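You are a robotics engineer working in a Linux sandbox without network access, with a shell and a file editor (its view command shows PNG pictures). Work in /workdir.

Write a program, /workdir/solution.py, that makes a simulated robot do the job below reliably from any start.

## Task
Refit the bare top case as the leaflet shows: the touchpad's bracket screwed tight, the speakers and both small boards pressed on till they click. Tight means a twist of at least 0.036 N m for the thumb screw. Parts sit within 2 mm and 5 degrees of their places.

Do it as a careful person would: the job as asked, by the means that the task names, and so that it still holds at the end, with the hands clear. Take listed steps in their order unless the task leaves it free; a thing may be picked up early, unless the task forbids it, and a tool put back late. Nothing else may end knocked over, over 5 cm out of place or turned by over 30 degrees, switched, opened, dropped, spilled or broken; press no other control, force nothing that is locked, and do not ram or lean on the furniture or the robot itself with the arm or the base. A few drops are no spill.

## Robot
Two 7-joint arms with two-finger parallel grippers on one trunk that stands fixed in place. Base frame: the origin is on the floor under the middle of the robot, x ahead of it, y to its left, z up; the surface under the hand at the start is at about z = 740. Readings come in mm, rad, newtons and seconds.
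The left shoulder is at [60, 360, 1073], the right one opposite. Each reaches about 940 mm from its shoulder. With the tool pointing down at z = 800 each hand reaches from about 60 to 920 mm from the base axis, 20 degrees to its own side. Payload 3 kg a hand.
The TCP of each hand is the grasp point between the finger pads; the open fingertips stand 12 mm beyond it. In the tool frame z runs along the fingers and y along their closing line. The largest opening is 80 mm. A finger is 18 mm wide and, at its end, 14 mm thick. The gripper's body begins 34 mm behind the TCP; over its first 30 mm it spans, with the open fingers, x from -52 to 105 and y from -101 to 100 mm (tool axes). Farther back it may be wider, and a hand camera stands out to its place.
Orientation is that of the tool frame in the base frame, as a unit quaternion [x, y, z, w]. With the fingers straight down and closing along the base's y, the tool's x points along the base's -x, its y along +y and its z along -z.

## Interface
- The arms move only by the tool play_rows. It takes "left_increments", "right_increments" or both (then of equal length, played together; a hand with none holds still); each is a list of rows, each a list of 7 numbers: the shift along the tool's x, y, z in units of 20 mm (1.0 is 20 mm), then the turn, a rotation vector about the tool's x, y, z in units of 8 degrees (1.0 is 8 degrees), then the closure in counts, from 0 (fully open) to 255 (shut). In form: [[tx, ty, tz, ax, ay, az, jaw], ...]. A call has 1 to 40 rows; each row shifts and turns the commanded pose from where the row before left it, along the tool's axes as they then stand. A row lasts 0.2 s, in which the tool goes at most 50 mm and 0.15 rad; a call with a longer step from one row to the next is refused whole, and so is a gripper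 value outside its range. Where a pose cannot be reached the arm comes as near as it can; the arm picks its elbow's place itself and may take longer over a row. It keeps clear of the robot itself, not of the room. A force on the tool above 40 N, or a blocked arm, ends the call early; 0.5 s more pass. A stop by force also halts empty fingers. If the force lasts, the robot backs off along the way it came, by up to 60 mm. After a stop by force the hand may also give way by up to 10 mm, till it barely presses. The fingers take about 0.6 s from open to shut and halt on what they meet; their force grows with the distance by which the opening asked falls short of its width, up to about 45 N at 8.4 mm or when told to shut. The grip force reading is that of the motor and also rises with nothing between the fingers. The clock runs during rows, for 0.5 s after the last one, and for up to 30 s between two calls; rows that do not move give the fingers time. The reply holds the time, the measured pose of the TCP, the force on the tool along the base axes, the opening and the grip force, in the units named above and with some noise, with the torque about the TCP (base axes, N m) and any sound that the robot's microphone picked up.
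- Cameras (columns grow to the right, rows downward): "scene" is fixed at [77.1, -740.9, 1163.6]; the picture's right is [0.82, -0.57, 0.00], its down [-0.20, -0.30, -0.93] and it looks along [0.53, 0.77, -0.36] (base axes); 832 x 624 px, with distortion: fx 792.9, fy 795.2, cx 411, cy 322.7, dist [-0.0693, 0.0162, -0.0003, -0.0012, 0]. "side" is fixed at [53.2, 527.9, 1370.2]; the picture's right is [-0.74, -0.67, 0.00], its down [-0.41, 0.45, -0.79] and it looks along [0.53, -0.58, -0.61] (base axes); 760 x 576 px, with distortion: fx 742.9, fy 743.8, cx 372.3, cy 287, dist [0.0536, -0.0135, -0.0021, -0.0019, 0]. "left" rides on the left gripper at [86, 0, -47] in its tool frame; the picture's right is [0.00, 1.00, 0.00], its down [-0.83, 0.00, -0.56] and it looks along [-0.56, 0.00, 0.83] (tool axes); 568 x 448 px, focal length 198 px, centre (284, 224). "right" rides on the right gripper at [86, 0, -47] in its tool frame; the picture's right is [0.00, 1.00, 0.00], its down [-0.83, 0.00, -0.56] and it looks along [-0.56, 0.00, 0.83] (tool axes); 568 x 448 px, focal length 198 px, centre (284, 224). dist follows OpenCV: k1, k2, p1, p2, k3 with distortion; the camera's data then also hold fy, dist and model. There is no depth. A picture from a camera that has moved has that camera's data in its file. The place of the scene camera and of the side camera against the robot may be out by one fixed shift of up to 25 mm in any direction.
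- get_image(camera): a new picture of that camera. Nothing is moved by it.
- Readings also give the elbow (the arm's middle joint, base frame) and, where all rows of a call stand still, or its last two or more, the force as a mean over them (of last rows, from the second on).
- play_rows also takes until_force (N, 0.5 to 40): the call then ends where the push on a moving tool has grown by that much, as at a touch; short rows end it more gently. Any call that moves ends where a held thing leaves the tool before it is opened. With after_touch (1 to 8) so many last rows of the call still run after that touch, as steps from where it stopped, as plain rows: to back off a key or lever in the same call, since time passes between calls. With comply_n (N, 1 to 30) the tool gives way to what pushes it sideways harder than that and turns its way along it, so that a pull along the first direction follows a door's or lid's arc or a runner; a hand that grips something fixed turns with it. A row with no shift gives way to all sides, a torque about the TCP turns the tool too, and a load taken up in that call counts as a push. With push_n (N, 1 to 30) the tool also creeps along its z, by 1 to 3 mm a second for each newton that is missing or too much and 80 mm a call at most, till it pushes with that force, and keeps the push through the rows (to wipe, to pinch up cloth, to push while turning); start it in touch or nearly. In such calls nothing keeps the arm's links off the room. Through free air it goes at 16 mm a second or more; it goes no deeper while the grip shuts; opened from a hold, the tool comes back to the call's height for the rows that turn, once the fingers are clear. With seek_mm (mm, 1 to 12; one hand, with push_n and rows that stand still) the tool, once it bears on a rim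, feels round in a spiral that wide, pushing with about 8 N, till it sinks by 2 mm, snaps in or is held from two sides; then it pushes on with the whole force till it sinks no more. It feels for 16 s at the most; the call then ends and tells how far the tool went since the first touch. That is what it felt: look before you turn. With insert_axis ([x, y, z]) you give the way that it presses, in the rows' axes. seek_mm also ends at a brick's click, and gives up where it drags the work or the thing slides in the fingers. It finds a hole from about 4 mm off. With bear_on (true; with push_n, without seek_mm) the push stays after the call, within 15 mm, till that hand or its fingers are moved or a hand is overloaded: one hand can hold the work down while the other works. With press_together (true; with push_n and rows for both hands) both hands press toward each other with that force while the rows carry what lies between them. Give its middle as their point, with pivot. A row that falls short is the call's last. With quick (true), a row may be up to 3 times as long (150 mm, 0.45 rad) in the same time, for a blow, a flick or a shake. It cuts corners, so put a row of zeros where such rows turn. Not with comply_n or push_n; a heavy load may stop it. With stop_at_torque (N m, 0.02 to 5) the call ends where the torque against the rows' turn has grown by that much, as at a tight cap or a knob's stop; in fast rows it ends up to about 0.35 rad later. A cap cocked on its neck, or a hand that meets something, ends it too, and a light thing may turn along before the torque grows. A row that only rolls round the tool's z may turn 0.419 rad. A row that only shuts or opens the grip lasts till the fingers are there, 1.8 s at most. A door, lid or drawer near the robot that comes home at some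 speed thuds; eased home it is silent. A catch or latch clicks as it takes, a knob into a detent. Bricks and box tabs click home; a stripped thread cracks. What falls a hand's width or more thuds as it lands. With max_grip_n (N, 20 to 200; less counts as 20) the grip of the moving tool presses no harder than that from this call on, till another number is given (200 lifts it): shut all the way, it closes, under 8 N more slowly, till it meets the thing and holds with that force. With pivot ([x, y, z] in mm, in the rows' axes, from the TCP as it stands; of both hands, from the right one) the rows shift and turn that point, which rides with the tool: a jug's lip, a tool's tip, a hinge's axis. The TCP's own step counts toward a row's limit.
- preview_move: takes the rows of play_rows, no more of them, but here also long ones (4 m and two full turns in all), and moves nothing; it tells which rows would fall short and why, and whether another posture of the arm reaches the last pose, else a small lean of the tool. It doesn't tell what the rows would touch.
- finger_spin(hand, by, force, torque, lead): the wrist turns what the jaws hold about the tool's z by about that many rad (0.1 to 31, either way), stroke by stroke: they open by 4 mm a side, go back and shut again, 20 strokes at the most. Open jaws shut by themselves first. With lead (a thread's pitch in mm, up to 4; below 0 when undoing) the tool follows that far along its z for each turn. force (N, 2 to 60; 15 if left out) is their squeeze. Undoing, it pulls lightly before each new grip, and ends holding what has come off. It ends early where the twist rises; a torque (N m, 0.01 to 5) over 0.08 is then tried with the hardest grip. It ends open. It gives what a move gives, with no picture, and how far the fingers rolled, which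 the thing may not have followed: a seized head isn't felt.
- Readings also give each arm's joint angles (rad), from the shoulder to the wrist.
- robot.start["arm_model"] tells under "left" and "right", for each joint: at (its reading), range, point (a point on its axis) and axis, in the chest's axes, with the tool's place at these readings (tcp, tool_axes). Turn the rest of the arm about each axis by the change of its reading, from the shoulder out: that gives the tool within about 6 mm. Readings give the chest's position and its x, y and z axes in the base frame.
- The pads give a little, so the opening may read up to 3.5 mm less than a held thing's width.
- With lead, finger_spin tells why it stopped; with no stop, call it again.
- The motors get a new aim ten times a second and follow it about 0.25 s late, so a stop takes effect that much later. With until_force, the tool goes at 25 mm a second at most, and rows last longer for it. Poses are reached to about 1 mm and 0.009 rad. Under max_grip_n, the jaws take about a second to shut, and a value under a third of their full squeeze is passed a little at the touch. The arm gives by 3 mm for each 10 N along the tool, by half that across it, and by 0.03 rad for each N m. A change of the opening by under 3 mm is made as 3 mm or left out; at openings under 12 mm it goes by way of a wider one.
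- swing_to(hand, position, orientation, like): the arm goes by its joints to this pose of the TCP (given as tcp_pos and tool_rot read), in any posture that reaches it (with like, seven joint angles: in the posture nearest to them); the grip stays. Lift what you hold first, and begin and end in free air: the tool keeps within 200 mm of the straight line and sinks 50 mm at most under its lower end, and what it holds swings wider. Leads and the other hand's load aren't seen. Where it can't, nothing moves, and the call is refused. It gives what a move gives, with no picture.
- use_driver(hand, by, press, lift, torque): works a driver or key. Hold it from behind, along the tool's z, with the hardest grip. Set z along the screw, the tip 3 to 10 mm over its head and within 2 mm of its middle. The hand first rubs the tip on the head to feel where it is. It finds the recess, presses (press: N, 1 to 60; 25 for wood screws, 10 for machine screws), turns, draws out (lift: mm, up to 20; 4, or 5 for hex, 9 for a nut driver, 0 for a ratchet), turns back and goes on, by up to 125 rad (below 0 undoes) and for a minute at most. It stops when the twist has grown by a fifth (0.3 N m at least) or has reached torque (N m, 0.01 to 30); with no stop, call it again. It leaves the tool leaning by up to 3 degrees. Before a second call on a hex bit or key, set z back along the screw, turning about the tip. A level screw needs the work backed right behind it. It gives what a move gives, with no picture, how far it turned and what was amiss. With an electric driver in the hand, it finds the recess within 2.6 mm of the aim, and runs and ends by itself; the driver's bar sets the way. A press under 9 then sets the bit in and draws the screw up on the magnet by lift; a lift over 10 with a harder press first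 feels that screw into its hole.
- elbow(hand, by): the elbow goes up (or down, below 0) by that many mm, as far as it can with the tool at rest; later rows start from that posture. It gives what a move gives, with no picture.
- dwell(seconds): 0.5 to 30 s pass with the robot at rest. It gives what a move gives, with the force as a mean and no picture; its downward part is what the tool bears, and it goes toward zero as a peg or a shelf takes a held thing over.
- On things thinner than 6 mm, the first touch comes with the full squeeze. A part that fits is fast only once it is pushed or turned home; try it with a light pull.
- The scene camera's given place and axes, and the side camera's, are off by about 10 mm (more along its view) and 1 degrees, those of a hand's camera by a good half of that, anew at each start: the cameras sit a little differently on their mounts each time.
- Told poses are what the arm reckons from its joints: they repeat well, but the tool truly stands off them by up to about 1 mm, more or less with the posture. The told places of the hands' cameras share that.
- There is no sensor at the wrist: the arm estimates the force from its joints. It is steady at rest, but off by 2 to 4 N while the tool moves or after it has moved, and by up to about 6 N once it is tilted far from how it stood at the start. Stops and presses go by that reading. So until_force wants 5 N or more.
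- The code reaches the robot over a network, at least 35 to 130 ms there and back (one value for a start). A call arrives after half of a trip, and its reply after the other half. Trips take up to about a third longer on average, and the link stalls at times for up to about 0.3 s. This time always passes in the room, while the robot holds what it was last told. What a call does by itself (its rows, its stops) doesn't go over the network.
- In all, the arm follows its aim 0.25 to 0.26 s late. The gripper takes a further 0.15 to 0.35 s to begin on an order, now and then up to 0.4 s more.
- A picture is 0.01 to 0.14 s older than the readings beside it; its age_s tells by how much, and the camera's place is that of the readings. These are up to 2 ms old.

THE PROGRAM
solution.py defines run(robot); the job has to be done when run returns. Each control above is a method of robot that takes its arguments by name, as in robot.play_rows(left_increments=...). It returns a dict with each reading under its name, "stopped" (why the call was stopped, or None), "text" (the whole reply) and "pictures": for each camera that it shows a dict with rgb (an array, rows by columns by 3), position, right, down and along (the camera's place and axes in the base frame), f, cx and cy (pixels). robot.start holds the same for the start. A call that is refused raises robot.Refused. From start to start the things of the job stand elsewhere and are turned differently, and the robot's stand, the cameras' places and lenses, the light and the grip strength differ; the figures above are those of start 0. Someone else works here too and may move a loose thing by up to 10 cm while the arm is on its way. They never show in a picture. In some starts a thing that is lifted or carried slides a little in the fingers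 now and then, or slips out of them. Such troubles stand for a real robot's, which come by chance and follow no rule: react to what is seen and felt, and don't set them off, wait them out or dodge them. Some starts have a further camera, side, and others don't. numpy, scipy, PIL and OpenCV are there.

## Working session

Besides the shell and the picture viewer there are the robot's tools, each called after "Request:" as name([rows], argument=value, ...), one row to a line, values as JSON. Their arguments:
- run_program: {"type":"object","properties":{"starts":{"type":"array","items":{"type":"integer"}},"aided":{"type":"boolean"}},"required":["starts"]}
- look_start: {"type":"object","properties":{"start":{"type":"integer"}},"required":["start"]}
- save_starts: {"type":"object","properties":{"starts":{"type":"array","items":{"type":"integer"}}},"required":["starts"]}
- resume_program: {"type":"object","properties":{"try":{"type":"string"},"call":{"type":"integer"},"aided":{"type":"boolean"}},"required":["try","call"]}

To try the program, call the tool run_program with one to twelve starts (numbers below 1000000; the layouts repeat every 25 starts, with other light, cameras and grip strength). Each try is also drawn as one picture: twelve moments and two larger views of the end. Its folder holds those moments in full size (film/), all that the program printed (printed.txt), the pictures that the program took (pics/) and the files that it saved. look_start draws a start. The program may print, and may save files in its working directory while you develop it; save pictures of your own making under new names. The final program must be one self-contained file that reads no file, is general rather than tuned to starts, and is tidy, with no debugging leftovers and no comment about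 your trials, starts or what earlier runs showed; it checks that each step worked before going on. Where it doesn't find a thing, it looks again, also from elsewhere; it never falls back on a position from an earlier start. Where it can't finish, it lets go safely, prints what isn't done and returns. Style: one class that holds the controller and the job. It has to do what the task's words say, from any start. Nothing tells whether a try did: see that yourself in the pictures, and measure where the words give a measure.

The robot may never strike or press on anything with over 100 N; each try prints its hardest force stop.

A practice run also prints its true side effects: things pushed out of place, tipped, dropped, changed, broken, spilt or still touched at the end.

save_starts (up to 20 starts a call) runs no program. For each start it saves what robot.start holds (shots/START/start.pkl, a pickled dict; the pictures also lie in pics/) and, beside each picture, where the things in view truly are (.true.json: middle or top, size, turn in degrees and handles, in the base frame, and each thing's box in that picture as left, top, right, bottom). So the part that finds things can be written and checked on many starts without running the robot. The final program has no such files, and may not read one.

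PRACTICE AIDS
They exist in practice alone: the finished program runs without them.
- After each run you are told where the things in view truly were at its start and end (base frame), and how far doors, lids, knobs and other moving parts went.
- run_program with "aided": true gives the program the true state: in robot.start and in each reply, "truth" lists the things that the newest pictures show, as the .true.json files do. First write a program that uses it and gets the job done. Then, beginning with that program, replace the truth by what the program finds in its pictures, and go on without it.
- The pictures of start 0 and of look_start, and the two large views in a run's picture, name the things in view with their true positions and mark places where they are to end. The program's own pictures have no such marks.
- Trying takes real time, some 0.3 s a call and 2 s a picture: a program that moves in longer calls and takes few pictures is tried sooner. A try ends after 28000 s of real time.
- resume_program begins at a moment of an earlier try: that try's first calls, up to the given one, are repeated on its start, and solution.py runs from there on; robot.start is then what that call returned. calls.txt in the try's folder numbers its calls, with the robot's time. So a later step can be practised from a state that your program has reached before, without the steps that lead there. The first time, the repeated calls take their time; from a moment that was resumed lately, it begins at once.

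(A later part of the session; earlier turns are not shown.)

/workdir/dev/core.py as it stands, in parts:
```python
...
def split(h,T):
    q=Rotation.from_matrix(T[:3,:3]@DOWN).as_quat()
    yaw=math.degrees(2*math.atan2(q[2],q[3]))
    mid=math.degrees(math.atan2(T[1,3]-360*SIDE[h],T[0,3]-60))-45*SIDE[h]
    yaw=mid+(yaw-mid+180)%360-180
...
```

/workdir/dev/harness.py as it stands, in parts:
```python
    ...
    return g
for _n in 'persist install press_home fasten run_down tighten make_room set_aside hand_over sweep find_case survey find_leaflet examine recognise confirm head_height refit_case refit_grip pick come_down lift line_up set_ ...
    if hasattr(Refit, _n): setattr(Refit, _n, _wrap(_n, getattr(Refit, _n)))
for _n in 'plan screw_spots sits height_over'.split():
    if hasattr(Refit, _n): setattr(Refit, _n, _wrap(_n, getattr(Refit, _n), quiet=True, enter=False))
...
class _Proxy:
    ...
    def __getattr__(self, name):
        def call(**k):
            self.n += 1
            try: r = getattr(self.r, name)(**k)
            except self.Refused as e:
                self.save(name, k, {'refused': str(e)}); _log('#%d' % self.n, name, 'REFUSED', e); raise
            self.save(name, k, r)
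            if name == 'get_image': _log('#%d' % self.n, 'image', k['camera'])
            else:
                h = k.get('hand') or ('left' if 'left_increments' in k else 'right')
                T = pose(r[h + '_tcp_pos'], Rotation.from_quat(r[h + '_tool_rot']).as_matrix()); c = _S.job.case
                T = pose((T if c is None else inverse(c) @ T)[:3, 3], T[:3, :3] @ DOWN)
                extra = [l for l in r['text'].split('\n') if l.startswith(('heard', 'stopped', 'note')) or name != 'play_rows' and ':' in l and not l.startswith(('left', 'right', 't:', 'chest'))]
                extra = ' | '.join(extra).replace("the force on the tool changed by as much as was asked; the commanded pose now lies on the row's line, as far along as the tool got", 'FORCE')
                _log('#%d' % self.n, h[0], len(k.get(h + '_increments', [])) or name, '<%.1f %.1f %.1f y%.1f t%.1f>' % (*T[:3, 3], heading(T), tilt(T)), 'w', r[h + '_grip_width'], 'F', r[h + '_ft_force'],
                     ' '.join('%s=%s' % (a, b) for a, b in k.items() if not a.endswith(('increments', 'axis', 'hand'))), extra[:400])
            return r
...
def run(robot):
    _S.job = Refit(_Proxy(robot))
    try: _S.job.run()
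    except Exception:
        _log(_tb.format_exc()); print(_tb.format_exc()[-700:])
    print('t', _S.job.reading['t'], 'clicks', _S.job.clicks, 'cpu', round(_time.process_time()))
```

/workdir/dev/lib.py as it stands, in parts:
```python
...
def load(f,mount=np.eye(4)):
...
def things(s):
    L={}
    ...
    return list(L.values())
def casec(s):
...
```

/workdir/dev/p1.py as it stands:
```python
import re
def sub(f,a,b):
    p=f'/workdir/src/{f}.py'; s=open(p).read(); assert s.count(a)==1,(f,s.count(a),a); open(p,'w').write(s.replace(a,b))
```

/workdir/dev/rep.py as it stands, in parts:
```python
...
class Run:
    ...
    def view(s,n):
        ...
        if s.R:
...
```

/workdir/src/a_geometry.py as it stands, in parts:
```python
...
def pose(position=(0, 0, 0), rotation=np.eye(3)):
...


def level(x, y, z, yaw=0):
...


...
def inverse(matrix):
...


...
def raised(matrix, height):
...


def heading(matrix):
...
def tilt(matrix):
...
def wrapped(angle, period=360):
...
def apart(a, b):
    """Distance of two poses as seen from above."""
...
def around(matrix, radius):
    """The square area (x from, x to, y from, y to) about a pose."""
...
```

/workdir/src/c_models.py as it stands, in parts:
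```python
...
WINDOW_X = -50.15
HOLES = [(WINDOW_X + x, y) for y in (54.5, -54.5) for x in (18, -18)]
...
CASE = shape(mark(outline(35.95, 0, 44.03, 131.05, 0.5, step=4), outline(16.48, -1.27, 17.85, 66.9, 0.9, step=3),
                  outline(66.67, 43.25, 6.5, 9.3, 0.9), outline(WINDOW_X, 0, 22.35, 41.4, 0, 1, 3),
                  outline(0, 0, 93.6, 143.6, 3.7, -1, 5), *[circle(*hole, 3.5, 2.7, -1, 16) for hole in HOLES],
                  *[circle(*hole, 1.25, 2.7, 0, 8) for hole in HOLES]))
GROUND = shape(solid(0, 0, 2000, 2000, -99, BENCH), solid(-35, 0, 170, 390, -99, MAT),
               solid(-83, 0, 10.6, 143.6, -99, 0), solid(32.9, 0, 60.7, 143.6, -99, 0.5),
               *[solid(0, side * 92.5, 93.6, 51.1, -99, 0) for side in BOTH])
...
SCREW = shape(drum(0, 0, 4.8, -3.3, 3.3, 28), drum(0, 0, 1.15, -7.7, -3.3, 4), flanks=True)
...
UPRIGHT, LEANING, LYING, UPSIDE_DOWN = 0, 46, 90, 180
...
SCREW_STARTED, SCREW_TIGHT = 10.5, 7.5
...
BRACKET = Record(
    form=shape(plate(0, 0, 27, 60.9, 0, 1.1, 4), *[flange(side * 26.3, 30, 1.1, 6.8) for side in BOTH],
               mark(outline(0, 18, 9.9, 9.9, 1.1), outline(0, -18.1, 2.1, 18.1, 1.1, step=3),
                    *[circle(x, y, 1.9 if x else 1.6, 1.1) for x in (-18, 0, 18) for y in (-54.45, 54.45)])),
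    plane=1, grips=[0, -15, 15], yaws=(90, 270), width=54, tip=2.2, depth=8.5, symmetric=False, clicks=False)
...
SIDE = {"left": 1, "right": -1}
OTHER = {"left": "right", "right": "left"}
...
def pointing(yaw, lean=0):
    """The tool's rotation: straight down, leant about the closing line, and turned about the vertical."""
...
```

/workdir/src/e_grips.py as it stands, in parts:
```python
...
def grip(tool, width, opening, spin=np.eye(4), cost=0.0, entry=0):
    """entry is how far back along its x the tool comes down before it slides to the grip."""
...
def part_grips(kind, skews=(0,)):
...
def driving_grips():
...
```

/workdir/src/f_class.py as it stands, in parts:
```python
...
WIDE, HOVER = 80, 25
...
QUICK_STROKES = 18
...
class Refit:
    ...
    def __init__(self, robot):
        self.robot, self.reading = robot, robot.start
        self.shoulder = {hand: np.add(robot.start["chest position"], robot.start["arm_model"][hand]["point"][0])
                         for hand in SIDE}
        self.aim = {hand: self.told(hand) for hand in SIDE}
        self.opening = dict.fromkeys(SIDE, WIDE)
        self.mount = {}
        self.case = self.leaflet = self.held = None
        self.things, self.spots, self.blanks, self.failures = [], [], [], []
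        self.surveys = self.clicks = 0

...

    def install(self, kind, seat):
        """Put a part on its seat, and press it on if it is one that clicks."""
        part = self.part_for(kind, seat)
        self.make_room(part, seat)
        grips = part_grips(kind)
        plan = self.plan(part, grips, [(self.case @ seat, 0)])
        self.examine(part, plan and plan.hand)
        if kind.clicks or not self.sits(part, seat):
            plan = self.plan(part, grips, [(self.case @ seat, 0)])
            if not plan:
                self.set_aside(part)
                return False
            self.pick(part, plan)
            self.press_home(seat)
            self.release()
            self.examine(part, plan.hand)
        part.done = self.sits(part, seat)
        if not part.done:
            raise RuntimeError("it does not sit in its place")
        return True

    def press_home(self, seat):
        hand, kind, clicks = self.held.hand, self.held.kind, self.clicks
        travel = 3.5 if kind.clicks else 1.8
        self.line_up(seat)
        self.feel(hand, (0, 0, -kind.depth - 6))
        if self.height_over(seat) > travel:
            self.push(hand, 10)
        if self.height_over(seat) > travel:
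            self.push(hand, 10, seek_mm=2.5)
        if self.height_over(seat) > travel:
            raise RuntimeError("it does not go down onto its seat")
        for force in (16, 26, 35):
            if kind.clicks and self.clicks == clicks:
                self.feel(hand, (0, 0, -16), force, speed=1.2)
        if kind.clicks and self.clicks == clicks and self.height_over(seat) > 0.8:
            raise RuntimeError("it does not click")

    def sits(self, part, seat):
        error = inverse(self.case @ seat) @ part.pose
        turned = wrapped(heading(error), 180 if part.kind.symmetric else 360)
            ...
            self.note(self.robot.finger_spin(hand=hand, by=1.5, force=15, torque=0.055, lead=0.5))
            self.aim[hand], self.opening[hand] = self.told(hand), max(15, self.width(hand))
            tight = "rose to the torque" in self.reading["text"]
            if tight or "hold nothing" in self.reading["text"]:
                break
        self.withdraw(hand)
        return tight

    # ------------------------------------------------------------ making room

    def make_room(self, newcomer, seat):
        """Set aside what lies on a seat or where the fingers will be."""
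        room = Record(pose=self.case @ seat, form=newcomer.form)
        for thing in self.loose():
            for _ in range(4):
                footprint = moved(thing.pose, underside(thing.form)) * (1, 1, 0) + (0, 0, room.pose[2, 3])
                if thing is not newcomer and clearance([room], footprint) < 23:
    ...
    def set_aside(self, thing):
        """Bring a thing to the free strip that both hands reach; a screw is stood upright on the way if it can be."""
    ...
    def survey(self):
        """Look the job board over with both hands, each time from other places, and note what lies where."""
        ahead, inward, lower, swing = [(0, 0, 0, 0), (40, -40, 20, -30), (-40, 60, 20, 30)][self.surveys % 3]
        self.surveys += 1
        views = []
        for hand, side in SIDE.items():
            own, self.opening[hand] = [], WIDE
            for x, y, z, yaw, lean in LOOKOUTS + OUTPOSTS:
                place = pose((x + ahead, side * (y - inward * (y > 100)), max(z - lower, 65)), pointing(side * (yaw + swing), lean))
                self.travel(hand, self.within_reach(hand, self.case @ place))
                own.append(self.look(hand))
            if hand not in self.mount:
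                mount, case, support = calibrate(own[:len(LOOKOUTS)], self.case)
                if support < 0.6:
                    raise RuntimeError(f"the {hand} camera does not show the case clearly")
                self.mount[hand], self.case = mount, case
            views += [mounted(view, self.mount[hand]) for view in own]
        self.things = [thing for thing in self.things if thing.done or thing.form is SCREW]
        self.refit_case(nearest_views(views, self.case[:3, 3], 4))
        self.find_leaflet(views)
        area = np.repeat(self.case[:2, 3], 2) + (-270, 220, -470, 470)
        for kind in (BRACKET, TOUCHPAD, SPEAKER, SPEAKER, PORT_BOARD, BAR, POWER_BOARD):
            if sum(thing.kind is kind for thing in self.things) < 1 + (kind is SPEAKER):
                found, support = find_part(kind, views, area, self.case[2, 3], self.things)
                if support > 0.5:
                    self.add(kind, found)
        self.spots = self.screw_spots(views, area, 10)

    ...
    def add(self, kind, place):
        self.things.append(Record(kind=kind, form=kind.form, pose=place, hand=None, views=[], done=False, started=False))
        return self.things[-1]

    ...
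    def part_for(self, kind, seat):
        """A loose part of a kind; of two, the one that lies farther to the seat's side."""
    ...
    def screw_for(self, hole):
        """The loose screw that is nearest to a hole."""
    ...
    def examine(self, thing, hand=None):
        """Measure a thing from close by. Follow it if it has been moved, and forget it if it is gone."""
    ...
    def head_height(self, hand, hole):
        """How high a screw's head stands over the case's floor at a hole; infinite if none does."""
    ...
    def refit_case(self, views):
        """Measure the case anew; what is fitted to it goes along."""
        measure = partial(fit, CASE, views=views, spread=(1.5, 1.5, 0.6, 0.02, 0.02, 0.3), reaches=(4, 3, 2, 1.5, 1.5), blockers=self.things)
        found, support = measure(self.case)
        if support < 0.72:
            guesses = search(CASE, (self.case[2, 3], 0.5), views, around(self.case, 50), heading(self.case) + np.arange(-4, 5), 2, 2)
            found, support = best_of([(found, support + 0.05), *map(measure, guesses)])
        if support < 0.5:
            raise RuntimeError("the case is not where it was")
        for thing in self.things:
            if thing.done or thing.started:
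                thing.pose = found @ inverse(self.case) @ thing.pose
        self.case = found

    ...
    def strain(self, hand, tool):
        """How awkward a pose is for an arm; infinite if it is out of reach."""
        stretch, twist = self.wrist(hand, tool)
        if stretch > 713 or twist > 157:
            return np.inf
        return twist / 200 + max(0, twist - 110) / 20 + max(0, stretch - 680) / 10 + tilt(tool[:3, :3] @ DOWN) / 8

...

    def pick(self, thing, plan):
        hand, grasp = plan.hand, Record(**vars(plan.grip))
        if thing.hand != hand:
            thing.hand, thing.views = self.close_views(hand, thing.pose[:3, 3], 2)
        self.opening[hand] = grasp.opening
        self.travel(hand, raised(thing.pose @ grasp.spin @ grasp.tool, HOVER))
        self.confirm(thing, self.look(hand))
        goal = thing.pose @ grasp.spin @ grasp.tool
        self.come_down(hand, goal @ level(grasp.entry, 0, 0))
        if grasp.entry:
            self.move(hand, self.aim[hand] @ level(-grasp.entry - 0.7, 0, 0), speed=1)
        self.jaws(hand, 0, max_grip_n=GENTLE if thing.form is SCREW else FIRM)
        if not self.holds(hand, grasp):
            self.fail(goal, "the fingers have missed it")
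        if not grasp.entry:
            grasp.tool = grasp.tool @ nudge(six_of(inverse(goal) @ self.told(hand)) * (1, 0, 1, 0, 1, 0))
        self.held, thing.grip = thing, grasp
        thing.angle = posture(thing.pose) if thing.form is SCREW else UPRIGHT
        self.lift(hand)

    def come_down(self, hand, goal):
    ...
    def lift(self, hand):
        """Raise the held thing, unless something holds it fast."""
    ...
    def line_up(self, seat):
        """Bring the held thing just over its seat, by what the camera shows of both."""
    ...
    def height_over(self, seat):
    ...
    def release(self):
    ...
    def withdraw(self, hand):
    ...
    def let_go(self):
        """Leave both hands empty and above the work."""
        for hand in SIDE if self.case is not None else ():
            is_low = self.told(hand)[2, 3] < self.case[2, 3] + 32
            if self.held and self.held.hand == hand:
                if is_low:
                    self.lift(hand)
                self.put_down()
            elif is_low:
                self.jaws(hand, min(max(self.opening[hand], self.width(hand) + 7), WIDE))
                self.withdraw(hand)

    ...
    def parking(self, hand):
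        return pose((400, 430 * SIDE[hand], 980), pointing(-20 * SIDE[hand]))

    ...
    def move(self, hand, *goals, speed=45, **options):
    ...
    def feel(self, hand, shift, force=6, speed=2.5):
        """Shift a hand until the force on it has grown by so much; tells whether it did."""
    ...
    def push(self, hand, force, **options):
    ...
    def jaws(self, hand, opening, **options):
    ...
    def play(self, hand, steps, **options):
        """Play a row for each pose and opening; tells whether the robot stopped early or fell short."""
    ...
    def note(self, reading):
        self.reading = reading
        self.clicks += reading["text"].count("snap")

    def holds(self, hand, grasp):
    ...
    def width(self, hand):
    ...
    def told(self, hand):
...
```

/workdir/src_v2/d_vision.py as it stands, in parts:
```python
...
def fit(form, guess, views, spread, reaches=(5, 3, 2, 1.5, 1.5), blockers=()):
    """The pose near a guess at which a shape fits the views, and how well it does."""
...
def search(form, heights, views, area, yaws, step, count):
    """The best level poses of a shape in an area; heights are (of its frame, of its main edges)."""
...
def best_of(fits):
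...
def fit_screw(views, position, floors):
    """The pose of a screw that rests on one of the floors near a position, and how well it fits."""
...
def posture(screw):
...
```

```bash
cd /workdir/dev; cat > p2.py <<'E'
from p1 import sub
G='e_grips'; F='f_class'
s=open('/workdir/src/f_class.py').read()
a=s.index('    def install(self'); b=s.index('    # ------------------------------------------------------------ making room')
new='''    def install(self, kind, seat):
        """Put a part on its seat, and press it on if it is one that clicks."""
        part, grips, targets = self.part_for(kind, seat), part_grips(kind), [(self.case @ seat, 0)]
        self.make_room(part, seat)
        plan = self.plan(part, grips, targets)
        self.examine(part, plan and plan.hand)
        seated = self.sits(part, seat)
        if not part.attached and (kind.clicks or not seated):
            plan = self.plan(part, grips, targets)
            if not plan:
                self.set_aside(part)
                return False
            self.take(part, plan)
            if not seated:
                self.lift(plan.hand)
                self.lower_onto(seat)
            if kind.clicks:
                self.press_on(seat)
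            self.release()
            self.examine(part, plan.hand)
        part.done = self.sits(part, seat)
        if not part.done:
            raise RuntimeError("it does not sit in its place")
        return True

    def lower_onto(self, seat):
        hand, kind = self.held.hand, self.held.kind
        travel = 3.5 if kind.clicks else 1.8
        self.line_up(seat)
        self.feel(hand, (0, 0, -kind.depth - 6))
        if self.height_over(seat) > travel:
            self.push(hand, 10)
        if self.height_over(seat) > travel:
            self.push(hand, 10, seek_mm=2.5)
        if self.height_over(seat) > travel and not self.held.attached:
            raise RuntimeError("it does not go down onto its seat")

    def press_on(self, seat):
        """Press the held part harder and harder until it clicks."""
        part = self.held
        for force in (16, 26, 35):
            if not part.attached:
                self.feel(part.hand, (0, 0, -16), force, speed=1.2)
        part.attached = part.attached or self.height_over(seat) < 0.8
        if not part.attached:
            self.release()
            raise RuntimeError("it does not click")

    def sits(self, part, seat):
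        """Whether a part that has just been examined lies on a seat."""
        if apart(part.pose, self.case @ seat) < 10:
            self.refit_case(part.views)
        error, slack = inverse(self.case @ seat) @ part.pose, 2 if part.attached else 1
        turned = wrapped(heading(error), 180 if part.kind.symmetric else 360)
        return max(apart(error, np.eye(4)) / 1.8, abs(error[2, 3]) / 1.7, abs(turned) / 3.5, tilt(error) / 4.5) < slack

    def fasten(self, hole):
        """Start a screw in a hole and turn it tight."""
        screw = self.screw_for(hole)
        if not screw.attached:
            self.make_room(screw, hole)
            self.examine(screw)
            plan = posture(screw.pose) == UPRIGHT and self.plan(screw, driving_grips(), [(self.case @ hole, 0)])
            if not plan:
                self.set_aside(screw)
                return False
            self.pick(screw, plan)
            self.line_up(hole)
            if not self.feel(plan.hand, (0, 0, -11), speed=1.5) or not -2.5 < self.height_over(hole) < 1.7:
                raise RuntimeError("it does not go into its hole")
            self.run_down()
        tight = self.tighten(screw)
        screw.attached = self.head_height(screw.hand, hole) < SCREW_STARTED - 1.3
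        screw.done = tight and screw.attached
        if not screw.done:
            raise RuntimeError("it is not tight yet" if screw.attached else "its thread has not taken")
        screw.pose = raised(self.case @ hole, SCREW_TIGHT - SCREW_STARTED)
        return True

    def run_down(self):
        """Turn the held screw most of its way in, by quarter turns that keep the fingers off the pins."""
        screw, hand, axis = self.held, self.held.hand, self.aim[self.held.hand]
        screw.pose, screw.axis = self.told(hand) @ inverse(screw.grip.tool), inverse(self.case) @ axis
        self.held, screw.attached, misses = None, True, 0
        self.play(hand, [(axis @ level(0, 0, 0, angle), 0) for angle in (22.5, 45)])
        for stroke in range(QUICK_STROKES):
            back = [(axis @ level(0, 0, stroke / 8, angle), 14.5) for angle in np.linspace(45, -45, 5)]
            forth = [(axis @ level(0, 0, (stroke + step / 4) / 8, 22.5 * step - 45), 0) for step in range(5)]
            misses += self.play(hand, back + forth) or not self.holds(hand, screw.grip)
            if misses > 1:
                break

    def tighten(self, screw):
        """Turn a started screw on until it takes the twist; tells whether it did."""
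        hand, start = screw.hand, self.case @ screw.axis @ level(0, 0, 2.4, -43)
        if np.linalg.norm(self.aim[hand][:3, 3] - start[:3, 3]) > 5:
            self.opening[hand] = 15
            self.travel(hand, raised(start, HOVER))
        self.jaws(hand, 15)
        for _ in range(16):
            self.move(hand, start, speed=8)
            self.note(self.robot.finger_spin(hand=hand, by=1.5, force=15, torque=0.055, lead=0.5))
            self.aim[hand], self.opening[hand] = self.told(hand), max(15, self.width(hand))
            tight = "rose to the torque" in self.reading["text"]
            if tight or "hold nothing" in self.reading["text"]:
                break
        self.withdraw(hand)
        return tight

'''
open('/workdir/src/f_class.py','w').write(s[:a]+new+s[b:])
sub(F,"done=False, started=False","done=False, attached=False")
sub(F,"if thing.done or thing.started:","if thing.done or thing.attached:")
sub(F,"self.surveys = self.clicks = 0","self.surveys = 0")
sub(F,'''        self.clicks += reading["text"].count("snap")
''','''        if self.held and self.held.form is not SCREW and self.held.kind.clicks and "snap" in reading["text"]:
            self.held.attached = True
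''')
sub(F,'''    def pick(self, thing, plan):
        hand''','''    def pick(self, thing, plan):
        self.take(thing, plan)
        self.lift(plan.hand)

    def take(self, thing, plan):
        """Close the fingers on a thing where it lies."""
        hand''')
sub(F,'''else UPRIGHT
        self.lift(hand)
''','''else UPRIGHT
''')
sub(F,'''            if self.held and self.held.hand == hand:
                if is_low:''','''            if self.held and self.held.hand == hand and self.held.attached:
                self.release()
            elif self.held and self.held.hand == hand:
                if is_low:''')
sub(F,'''        measure = partial(fit, CASE, views=views, spread=(1.5, 1.5, 0.6, 0.02, 0.02, 0.3), reaches=(4, 3, 2, 1.5, 1.5), blockers=self.things)
        found, support = measure(self.case)
        if support < 0.72:
            guesses = search(CASE, (self.case[2, 3], 0.5), views, around(self.case, 50), heading(self.case) + np.arange(-4, 5), 2, 2)
            found, support = best_of([(found, support + 0.05), *map(measure, guesses)])
        if support < 0.5:
''','''        measure = partial(fit, CASE, views=views, spread=(1.5, 1.5, 0.6, 0.02, 0.02, 0.3), blockers=self.things)
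        found, support = measure(self.case, reaches=(2, 2, 1.5, 1.5))
        if support < 0.72:
            guesses = search(CASE, (self.case[2, 3], 0.5), views, around(self.case, 50), heading(self.case) + np.arange(-4, 5), 2, 2)
            slid = best_of(map(measure, guesses + [self.case]))
            found, support = slid if slid[1] > max(0.7, support + 0.15) else (found, support)
        if support < 0.4:
''')
sub(F,"(-270, 220, -470, 470)","(-250, 220, -432, 432)")
sub(F,"pose((400, 430 * SIDE[hand], 980), pointing(-20 * SIDE[hand]))","pose((350, 500 * SIDE[hand], 990), pointing(-10 * SIDE[hand]))")
sub(F,"        if stretch > 713 or twist > 157:","        if stretch > 713 or twist > 157 or apart(tool, self.parking(OTHER[hand])) < 330:")
sub(F,"self.things = [thing for thing in self.things if thing.done or thing.form is SCREW]","self.things = [thing for thing in self.things if thing.done or thing.attached or thing.form is SCREW]")
E
python p2.py; sed -i "s/install press_home fasten/install lower_onto press_on take fasten/; s/, 'clicks', _S.job.clicks//; s/'w', r\[h + '_grip_width'\], 'F', r\[h + '_ft_force'\],/'w', r[h + '_grip_width'], 'F', r[h + '_ft_force'], 'J', ','.join('%.1f' % q for q in r[h + '_joint angles']),/; s/ pick come_down/ come_down/" harness.py; sed -i "s/'plan screw_spots sits height_over'/'plan screw_spots height_over'/; s/ settle push'/ settle push sits'/" harness.py; sed -i "s/-e 's\/\\\\\[\\\\\. /-e 's\/ J [-0-9.,]*\/\/' &/" sh.sh; cat sh.sh
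cat > ds.py <<'E'
"""dataset of close looks at screw candidates"""
from rep import *
out=[]
P=r'<([-\d.]+) ([-\d.]+) ([-\d.]+) y([-\d.]+) t([-\d.]+)>'
for d in sorted(glob.glob('/workdir/runs/01[678]_*'))[int(sys.argv[1])::2]:
    run=d.split('/')[-1]; R=Run(run); C0=casec(R.start)
    TS=[(np.array(t['centre'][:2])-C0[:2,3],t['tilt'],t['yaw']) for t in things(R.start) if t['name']=='thumb screw']
    ims=[]; br=False; gone=set(); first=False
    for i,l in enumerate(R.lines):
        if m:=re.search(r'#(\d+) image',l): ims.append(int(m[1]))
        if 'persist thumb screw 1' in l: br=True
        if run=='016_start115' and l[:6].strip() and float(l[:6])>610: break
        if m:=re.search(r'(pick|sweep) screw'+P,l):
            for k,t in enumerate(TS):
                if np.linalg.norm(t[0]-(float(m[2]),float(m[3])))<6: gone.add(k)
        if m:=re.search(r'recognise screw'+P,l): centre=np.array([float(m[1]),float(m[2])]); vs=ims[-3:]; first=True
        if first and (m:=re.search(r'fit_screw \[\. \. \.\] \[ *([-\d.]+) +([-\d.]+) +([-\d.]+) *\].*-> \['+P+r' ([\d.]+)\]',l)):
            f=[float(x) for x in m.groups()]; near=[k for k,t in enumerate(TS) if k not in gone and np.linalg.norm(t[0]-f[3:5])<4]
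            out.append(dict(run=run,views=vs,pos=f[:3],found=f[3:8],score=f[8],bracket=br,truth=TS[near[0]] if near else None,t=float(l[:6]))); first=False
pickle.dump(out,open(f'ds{sys.argv[1]}.pkl','wb'))
print(len(out),sum(o['truth'] is not None for o in out))
E
(python ds.py 0 & python ds.py 1; wait) 2>&1 | tail; python - <<'E'
import pickle
D=pickle.load(open('/workdir/dev/ds0.pkl','rb'))+pickle.load(open('/workdir/dev/ds1.pkl','rb'))
print('pos',sorted((o['score'],o['run'][-3:]) for o in D if o['truth'] is not None)[:22])
print('neg',sorted(((o['score'],o['run'][-3:],o['found'][:2]) for o in D if o['truth'] is None and o['score']<.75),reverse=True)[:40])
E
```

```text
#!/bin/bash
# sh.sh run from to [pattern to drop]
awk -v a=$2 -v b=$3 '$1>=a && $1<=b' /workdir/runs/$1/log.txt | grep -v -E "${4:-^$}" | sed -e 's/ J [-0-9.,]*//' -e 's/\[\. \. \.\]//; s/\[\.\]//g; s/until_force/uf/; s/stopped in row/stop/; s/  */ /3g' | cut -c1-${5:-165}
258 124
325 96
pos [(0.05, '116'), (0.24, '104'), (0.3, '147'), (0.39, '136'), (0.39, '136'), (0.43, '136'), (0.43, '136'), (0.48, '108'), (0.52, '108'), (0.53, '108'), (0.53, '108'), (0.54, '108'), (0.54, '108'), (0.55, '101'), (0.55, '108'), (0.55, '108'), (0.56, '101'), (0.56, '101'), (0.56, '108'), (0.56, '108'), (0.56, '108'), (0.56, '108')]
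neg [(0.74, '116', [87.3, -174.7]), (0.73, '139', [-32.0, 54.4]), (0.72, '124', [-85.2, -61.4]), (0.72, '124', [-85.3, -61.5]), (0.72, '110', [-210.4, -224.7]), (0.71, '139', [-31.7, 54.4]), (0.71, '139', [-31.9, 54.2]), (0.71, '124', [-62.2, -82.2]), (0.71, '118', [144.3, -265.2]), (0.71, '116', [-125.8, -179.5]), (0.71, '110', [-212.6, -195.7]), (0.7, '115', [-148.1, -119.3]), (0.7, '110', [-210.5, -218.7]), (0.69, '110', [-213.2, -207.9]), (0.68, '139', [-32.0, 54.2]), (0.68, '118', [144.3, -265.1]), (0.67, '118', [144.6, -265.1]), (0.67, '118', [144.4, -265.1]), (0.66, '118', [144.4, -265.0]), (0.66, '118', [144.4, -265.1]), (0.66, '118', [144.3, -265.2]), (0.66, '110', [-210.4, -193.2]), (0.66, '110', [-210.5, -201.8]), (0.66, '110', [-210.5, -211.5]), (0.66, '110', [-210.7, -184.0]), (0.66, '110', [-216.4, -215.2]), (0.65, '124', [-85.1, -61.4]), (0.65, '118', [144.4, -265.0]), (0.65, '118', [144.4, -265.1]), (0.65, '118', [144.4, -265.2]), (0.65, '118', [144.3, -265.1]), (0.62, '124', [-150.6, 90.0]), (0.62, '108', [-174.2, -30.7]), (0.56, '108', [-31.8, 55.3]), (0.55, '110', [-209.8, -216.0]), (0.49, '136', [-69.4, 54.0]), (0.45, '136', [-31.6, -55.3]), (0.45, '136', [-69.2, 55.3]), (0.44, '136', [-74.6, 53.3]), (0.41, '136', [76.8, 147.3])]
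```

```bash
cd /workdir/dev; cat > t31.py <<'E'
from rep import *
D=pickle.load(open('ds0.pkl','rb'))+pickle.load(open('ds1.pkl','rb')); S=[]; seen=set()
for o in D:
    if o['truth'] is not None and o['score']<.35: continue
    lab=o['truth'] is not None or o['score']>.52
    if min(np.hypot(*(np.array(o['found'][:2])-h)) for h in HOLES)<8 and o['bracket']: continue
    key=(o['run'],round(o['found'][0]/6),round(o['found'][1]/6),round(o['score']*25))
    if key in seen or (lab and o['score']>.74) or (not lab and o['score']<.2): continue
    seen.add(key); o['label']=lab; S.append(o)
S.sort(key=lambda o:o['run']); S=S[int(sys.argv[1])::2]; print(len(S),sum(o['label'] for o in S),flush=True)
def edge_picture(view):
    dx, dy = (cv2.Sobel(cv2.GaussianBlur(view.image,(0,0),BL) if BL else view.image, -1, *order, scale=1 / 8) for order in ((1, 0), (0, 1)))
    doubled = ((dx + 1j * dy) ** 2).mean(2)
    doubled /= np.abs(doubled) + K * np.sqrt(np.abs(doubled)) + 1e-6
    return np.dstack([doubled.real, doubled.imag]).astype(np.float32)
R=None
for o in S:
    if R is None or R.name!=o['run']: R=Run(o['run'])
    V=[R.view(n) for n in o['views']]; C=R.case[V[0].hand]; o['res']={}
    fl=[Record(pose=C,form=GROUND)]+([Record(pose=C@level(WINDOW_X,0,2.9),form=BRACKET.form)] if o['bracket'] else [])
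    base=[v.image for v in V]
    for name,(gam,K,BL) in dict(a=(1,12,0),b=(1,4,0),c=(.5,12,0),d=(.5,4,0),e=(.3,6,0)).items():
        for v,b in zip(V,base): v.image=(((b+8)/128)**gam*128/gam).astype(np.float32)
        f,s=fit_screw(V,np.array(o['pos']),fl); sup=fit(SCREW,f,V,[.01]*6,[1.5])[1]
        o['res'][name]=(s,sup,(inverse(C)@f)[:3,3],posture(f))
pickle.dump(S,open(f'ex{sys.argv[1]}.pkl','wb'))
E
nohup python t31.py 0 > ex0.txt 2>&1 &
nohup python t31.py 1 > ex1.txt 2>&1 &
cd /workdir; cat > solution.py <<'E'
import numpy as np
def run(robot):
    s=robot.start
    for k in ('left_tcp_pos','left_tool_rot','left_joint angles','left_elbow','right_joint angles','right_elbow'): print(k,s.get(k))
    print(s['text'][:900])
E
```

```text
(no output)
```

Request:
resume_program(try="018_start136", call=1608)

```text
start 136: the program ran to its end; ended at 3530 s after 0 calls; force stops 0; side effects: none; picture: runs/019_start136/film.png
truly, at the start (base frame, mm): touchpad middle [799.0, -62.0, 757.0], turned 100.0 degrees; steel bracket middle [630.0, 170.0, 760.0], turned -93.0 degrees; keyboard support bar middle [570.0, -355.0, 760.0], turned -88.0 degrees; thumb screw middle [780.0, -328.0, 754.0], turned -144.0 degrees; thumb screw middle [627.0, -265.0, 754.0], turned -13.0 degrees; thumb screw middle [678.0, -194.0, 759.0], turned -110.0 degrees; thumb screw middle [646.0, -479.0, 746.0], turned -20.0 degrees; speaker middle [540.0, 120.0, 761.0], turned -82.0 degrees; speaker middle [540.0, 220.0, 761.0], turned -96.0 degrees; power button board middle [665.0, -295.0, 761.0], turned -90.0 degrees; port board middle [665.0, -385.0, 760.0], turned -90.0 degrees; blue job board middle [640.0, -80.0, 766.0], turned -90.0 degrees; bare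 top case middle [675.0, -80.0, 754.0], turned -90.0 degrees; data lead middle [677.0, -650.0, 743.0]; data plug middle [811.0, -621.0, 745.0], turned -90.0 degrees
truly, at the end (base frame, mm): touchpad middle [624.0, -80.0, 756.0], turned -90.0 degrees; steel bracket middle [625.0, -81.0, 759.0], turned -90.0 degrees; keyboard support bar middle [570.0, -355.0, 760.0], turned -88.0 degrees; thumb screw middle [607.0, -26.0, 758.0], turned -170.0 degrees; thumb screw middle [643.0, -26.0, 758.0], turned -107.0 degrees; thumb screw middle [677.0, -195.0, 759.0], turned -111.0 degrees; thumb screw middle [643.0, -135.0, 758.0], turned -137.0 degrees; speaker middle [540.0, 120.0, 761.0], turned -82.0 degrees; speaker middle [540.0, 220.0, 761.0], turned -96.0 degrees; power button board middle [665.0, -295.0, 761.0], turned -90.0 degrees; port board middle [665.0, -385.0, 760.0], turned -90.0 degrees; bare top case middle [675.0, -80.0, 754.0], turned -90.0 degrees; blue job board middle [640.0, -80.0, 766.0], turned -90.0 degrees; top case leaflet middle [961.0, -135.0, 873.0], turned -92.0 degrees; test drive middle [765.0, 410.0, 794.0], turned -90.0 degrees; data lead middle [677.0, -650.0, 743.0]
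left_tcp_pos [674.0, 32.3, 860.8]
left_tool_rot [0.438, 0.895, 0.007, -0.088]
left_joint angles [2.857, -1.513, -1.625, 1.299, -1.421, 1.691, 0.103]
left_elbow [386.1, 369.1, 1087.0]
right_joint angles [-1.14, -0.799, 0.977, 2.758, 0.75, 1.052, -1.122]
right_elbow [41.0, -154.9, 1326.1]
t: 3530.2
left_tcp_pos: [674.0, 32.3, 860.8]
left_tool_rot: [0.438, 0.895, 0.007, -0.088]
left_ft_force: [-0.2, -2.0, 0.7]
left_ft_torque: [0.09, -0.18, -0.08]
left_grip_width: 79.8
left_gripper_force: 0.0
left_joint angles: [2.857, -1.513, -1.625, 1.299, -1.421, 1.691, 0.103]
left_elbow: [386.1, 369.1, 1087.0]
left hand out of reach, approached as far as the arm can: row 7 (row 7: joint 1 at its end (1 is at the shoulder); short by 20.0 mm and 0.087 rad)
right_tcp_pos: [402.4, -429.8, 981.2]
right_tool_rot: [-0.174, 0.985, 0.0, -0.002]
right_ft_force: [1.2, -1.3, -1.2]
right_ft_torque: [-0.06, 0.22, -0.02]
right_grip_width: 80.0
right_gripper_force: 0.1
right_joint angles: [-1.14, -0.799, 0.977, 2.758, 0.75, 1.052, -1.122]
right_elbow: [41.0, -154.9, 1326.1]
left joints allow a turn about the tool's z of: [3.665, -1.92]
chest position: [-0.1, 0.1, 1073.1]
chest axes: [[1.0, 0.0, 0.0], [
```

```bash
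cd /workdir; ls; ls dev; wc -l src/*; cat build.sh; ls dev/ex*; pgrep -af python
```

```text
build.sh
dev
lst.py
pics
runs
shots
solution.py
src
src_v1
src_v2
start0
ba.pkl
ba.py
ba2.pkl
ba2.py
base.py
cal.pkl
core.py
dims.py
ds.pkl
ds.py
ds0.pkl
ds1.pkl
e1.py
e2.py
e3.py
e4.py
e5.py
e6.py
e7.py
e8.py
e9.py
ex0.pkl
ex0.txt
ex1.pkl
ex1.txt
geo.py
harness.py
ik.py
lib.py
lib_old.py
mc1.txt
mc2.txt
mk7.py
models.py
mont.py
ns.py
ns0.pkl
ns1.pkl
ns_ev.py
p1.py
p2.py
rect.py
rep.py
sh.sh
show.py
show2.py
t1.py
t10.py
t11.py
t12.py
t13.py
t14.py
t15.py
t16.py
t17.py
t18.py
t19.py
t2.py
t20.py
t21.py
t22.py
t23.py
t23b.py
t24.py
t25.py
t26.py
t27.py
t28.py
t29.py
t3.py
t30.py
t31.py
t4.py
t5.py
t6.py
t7.py
t8.py
t9.py
tp22.pkl
v1.py
   88 src/a_geometry.py
  138 src/b_shapes.py
  118 src/c_models.py
  308 src/d_vision.py
   61 src/e_grips.py
  769 src/f_class.py
 1482 total
#!/bin/bash
cd /workdir; cat src/[a-f]_*.py > solution.py
[ "$1" = dev ] && cat dev/harness.py >> solution.py
python -c "import ast;ast.parse(open('solution.py').read())" && wc -l solution.py
dev/ex0.pkl
dev/ex0.txt
dev/ex1.pkl
dev/ex1.txt
```

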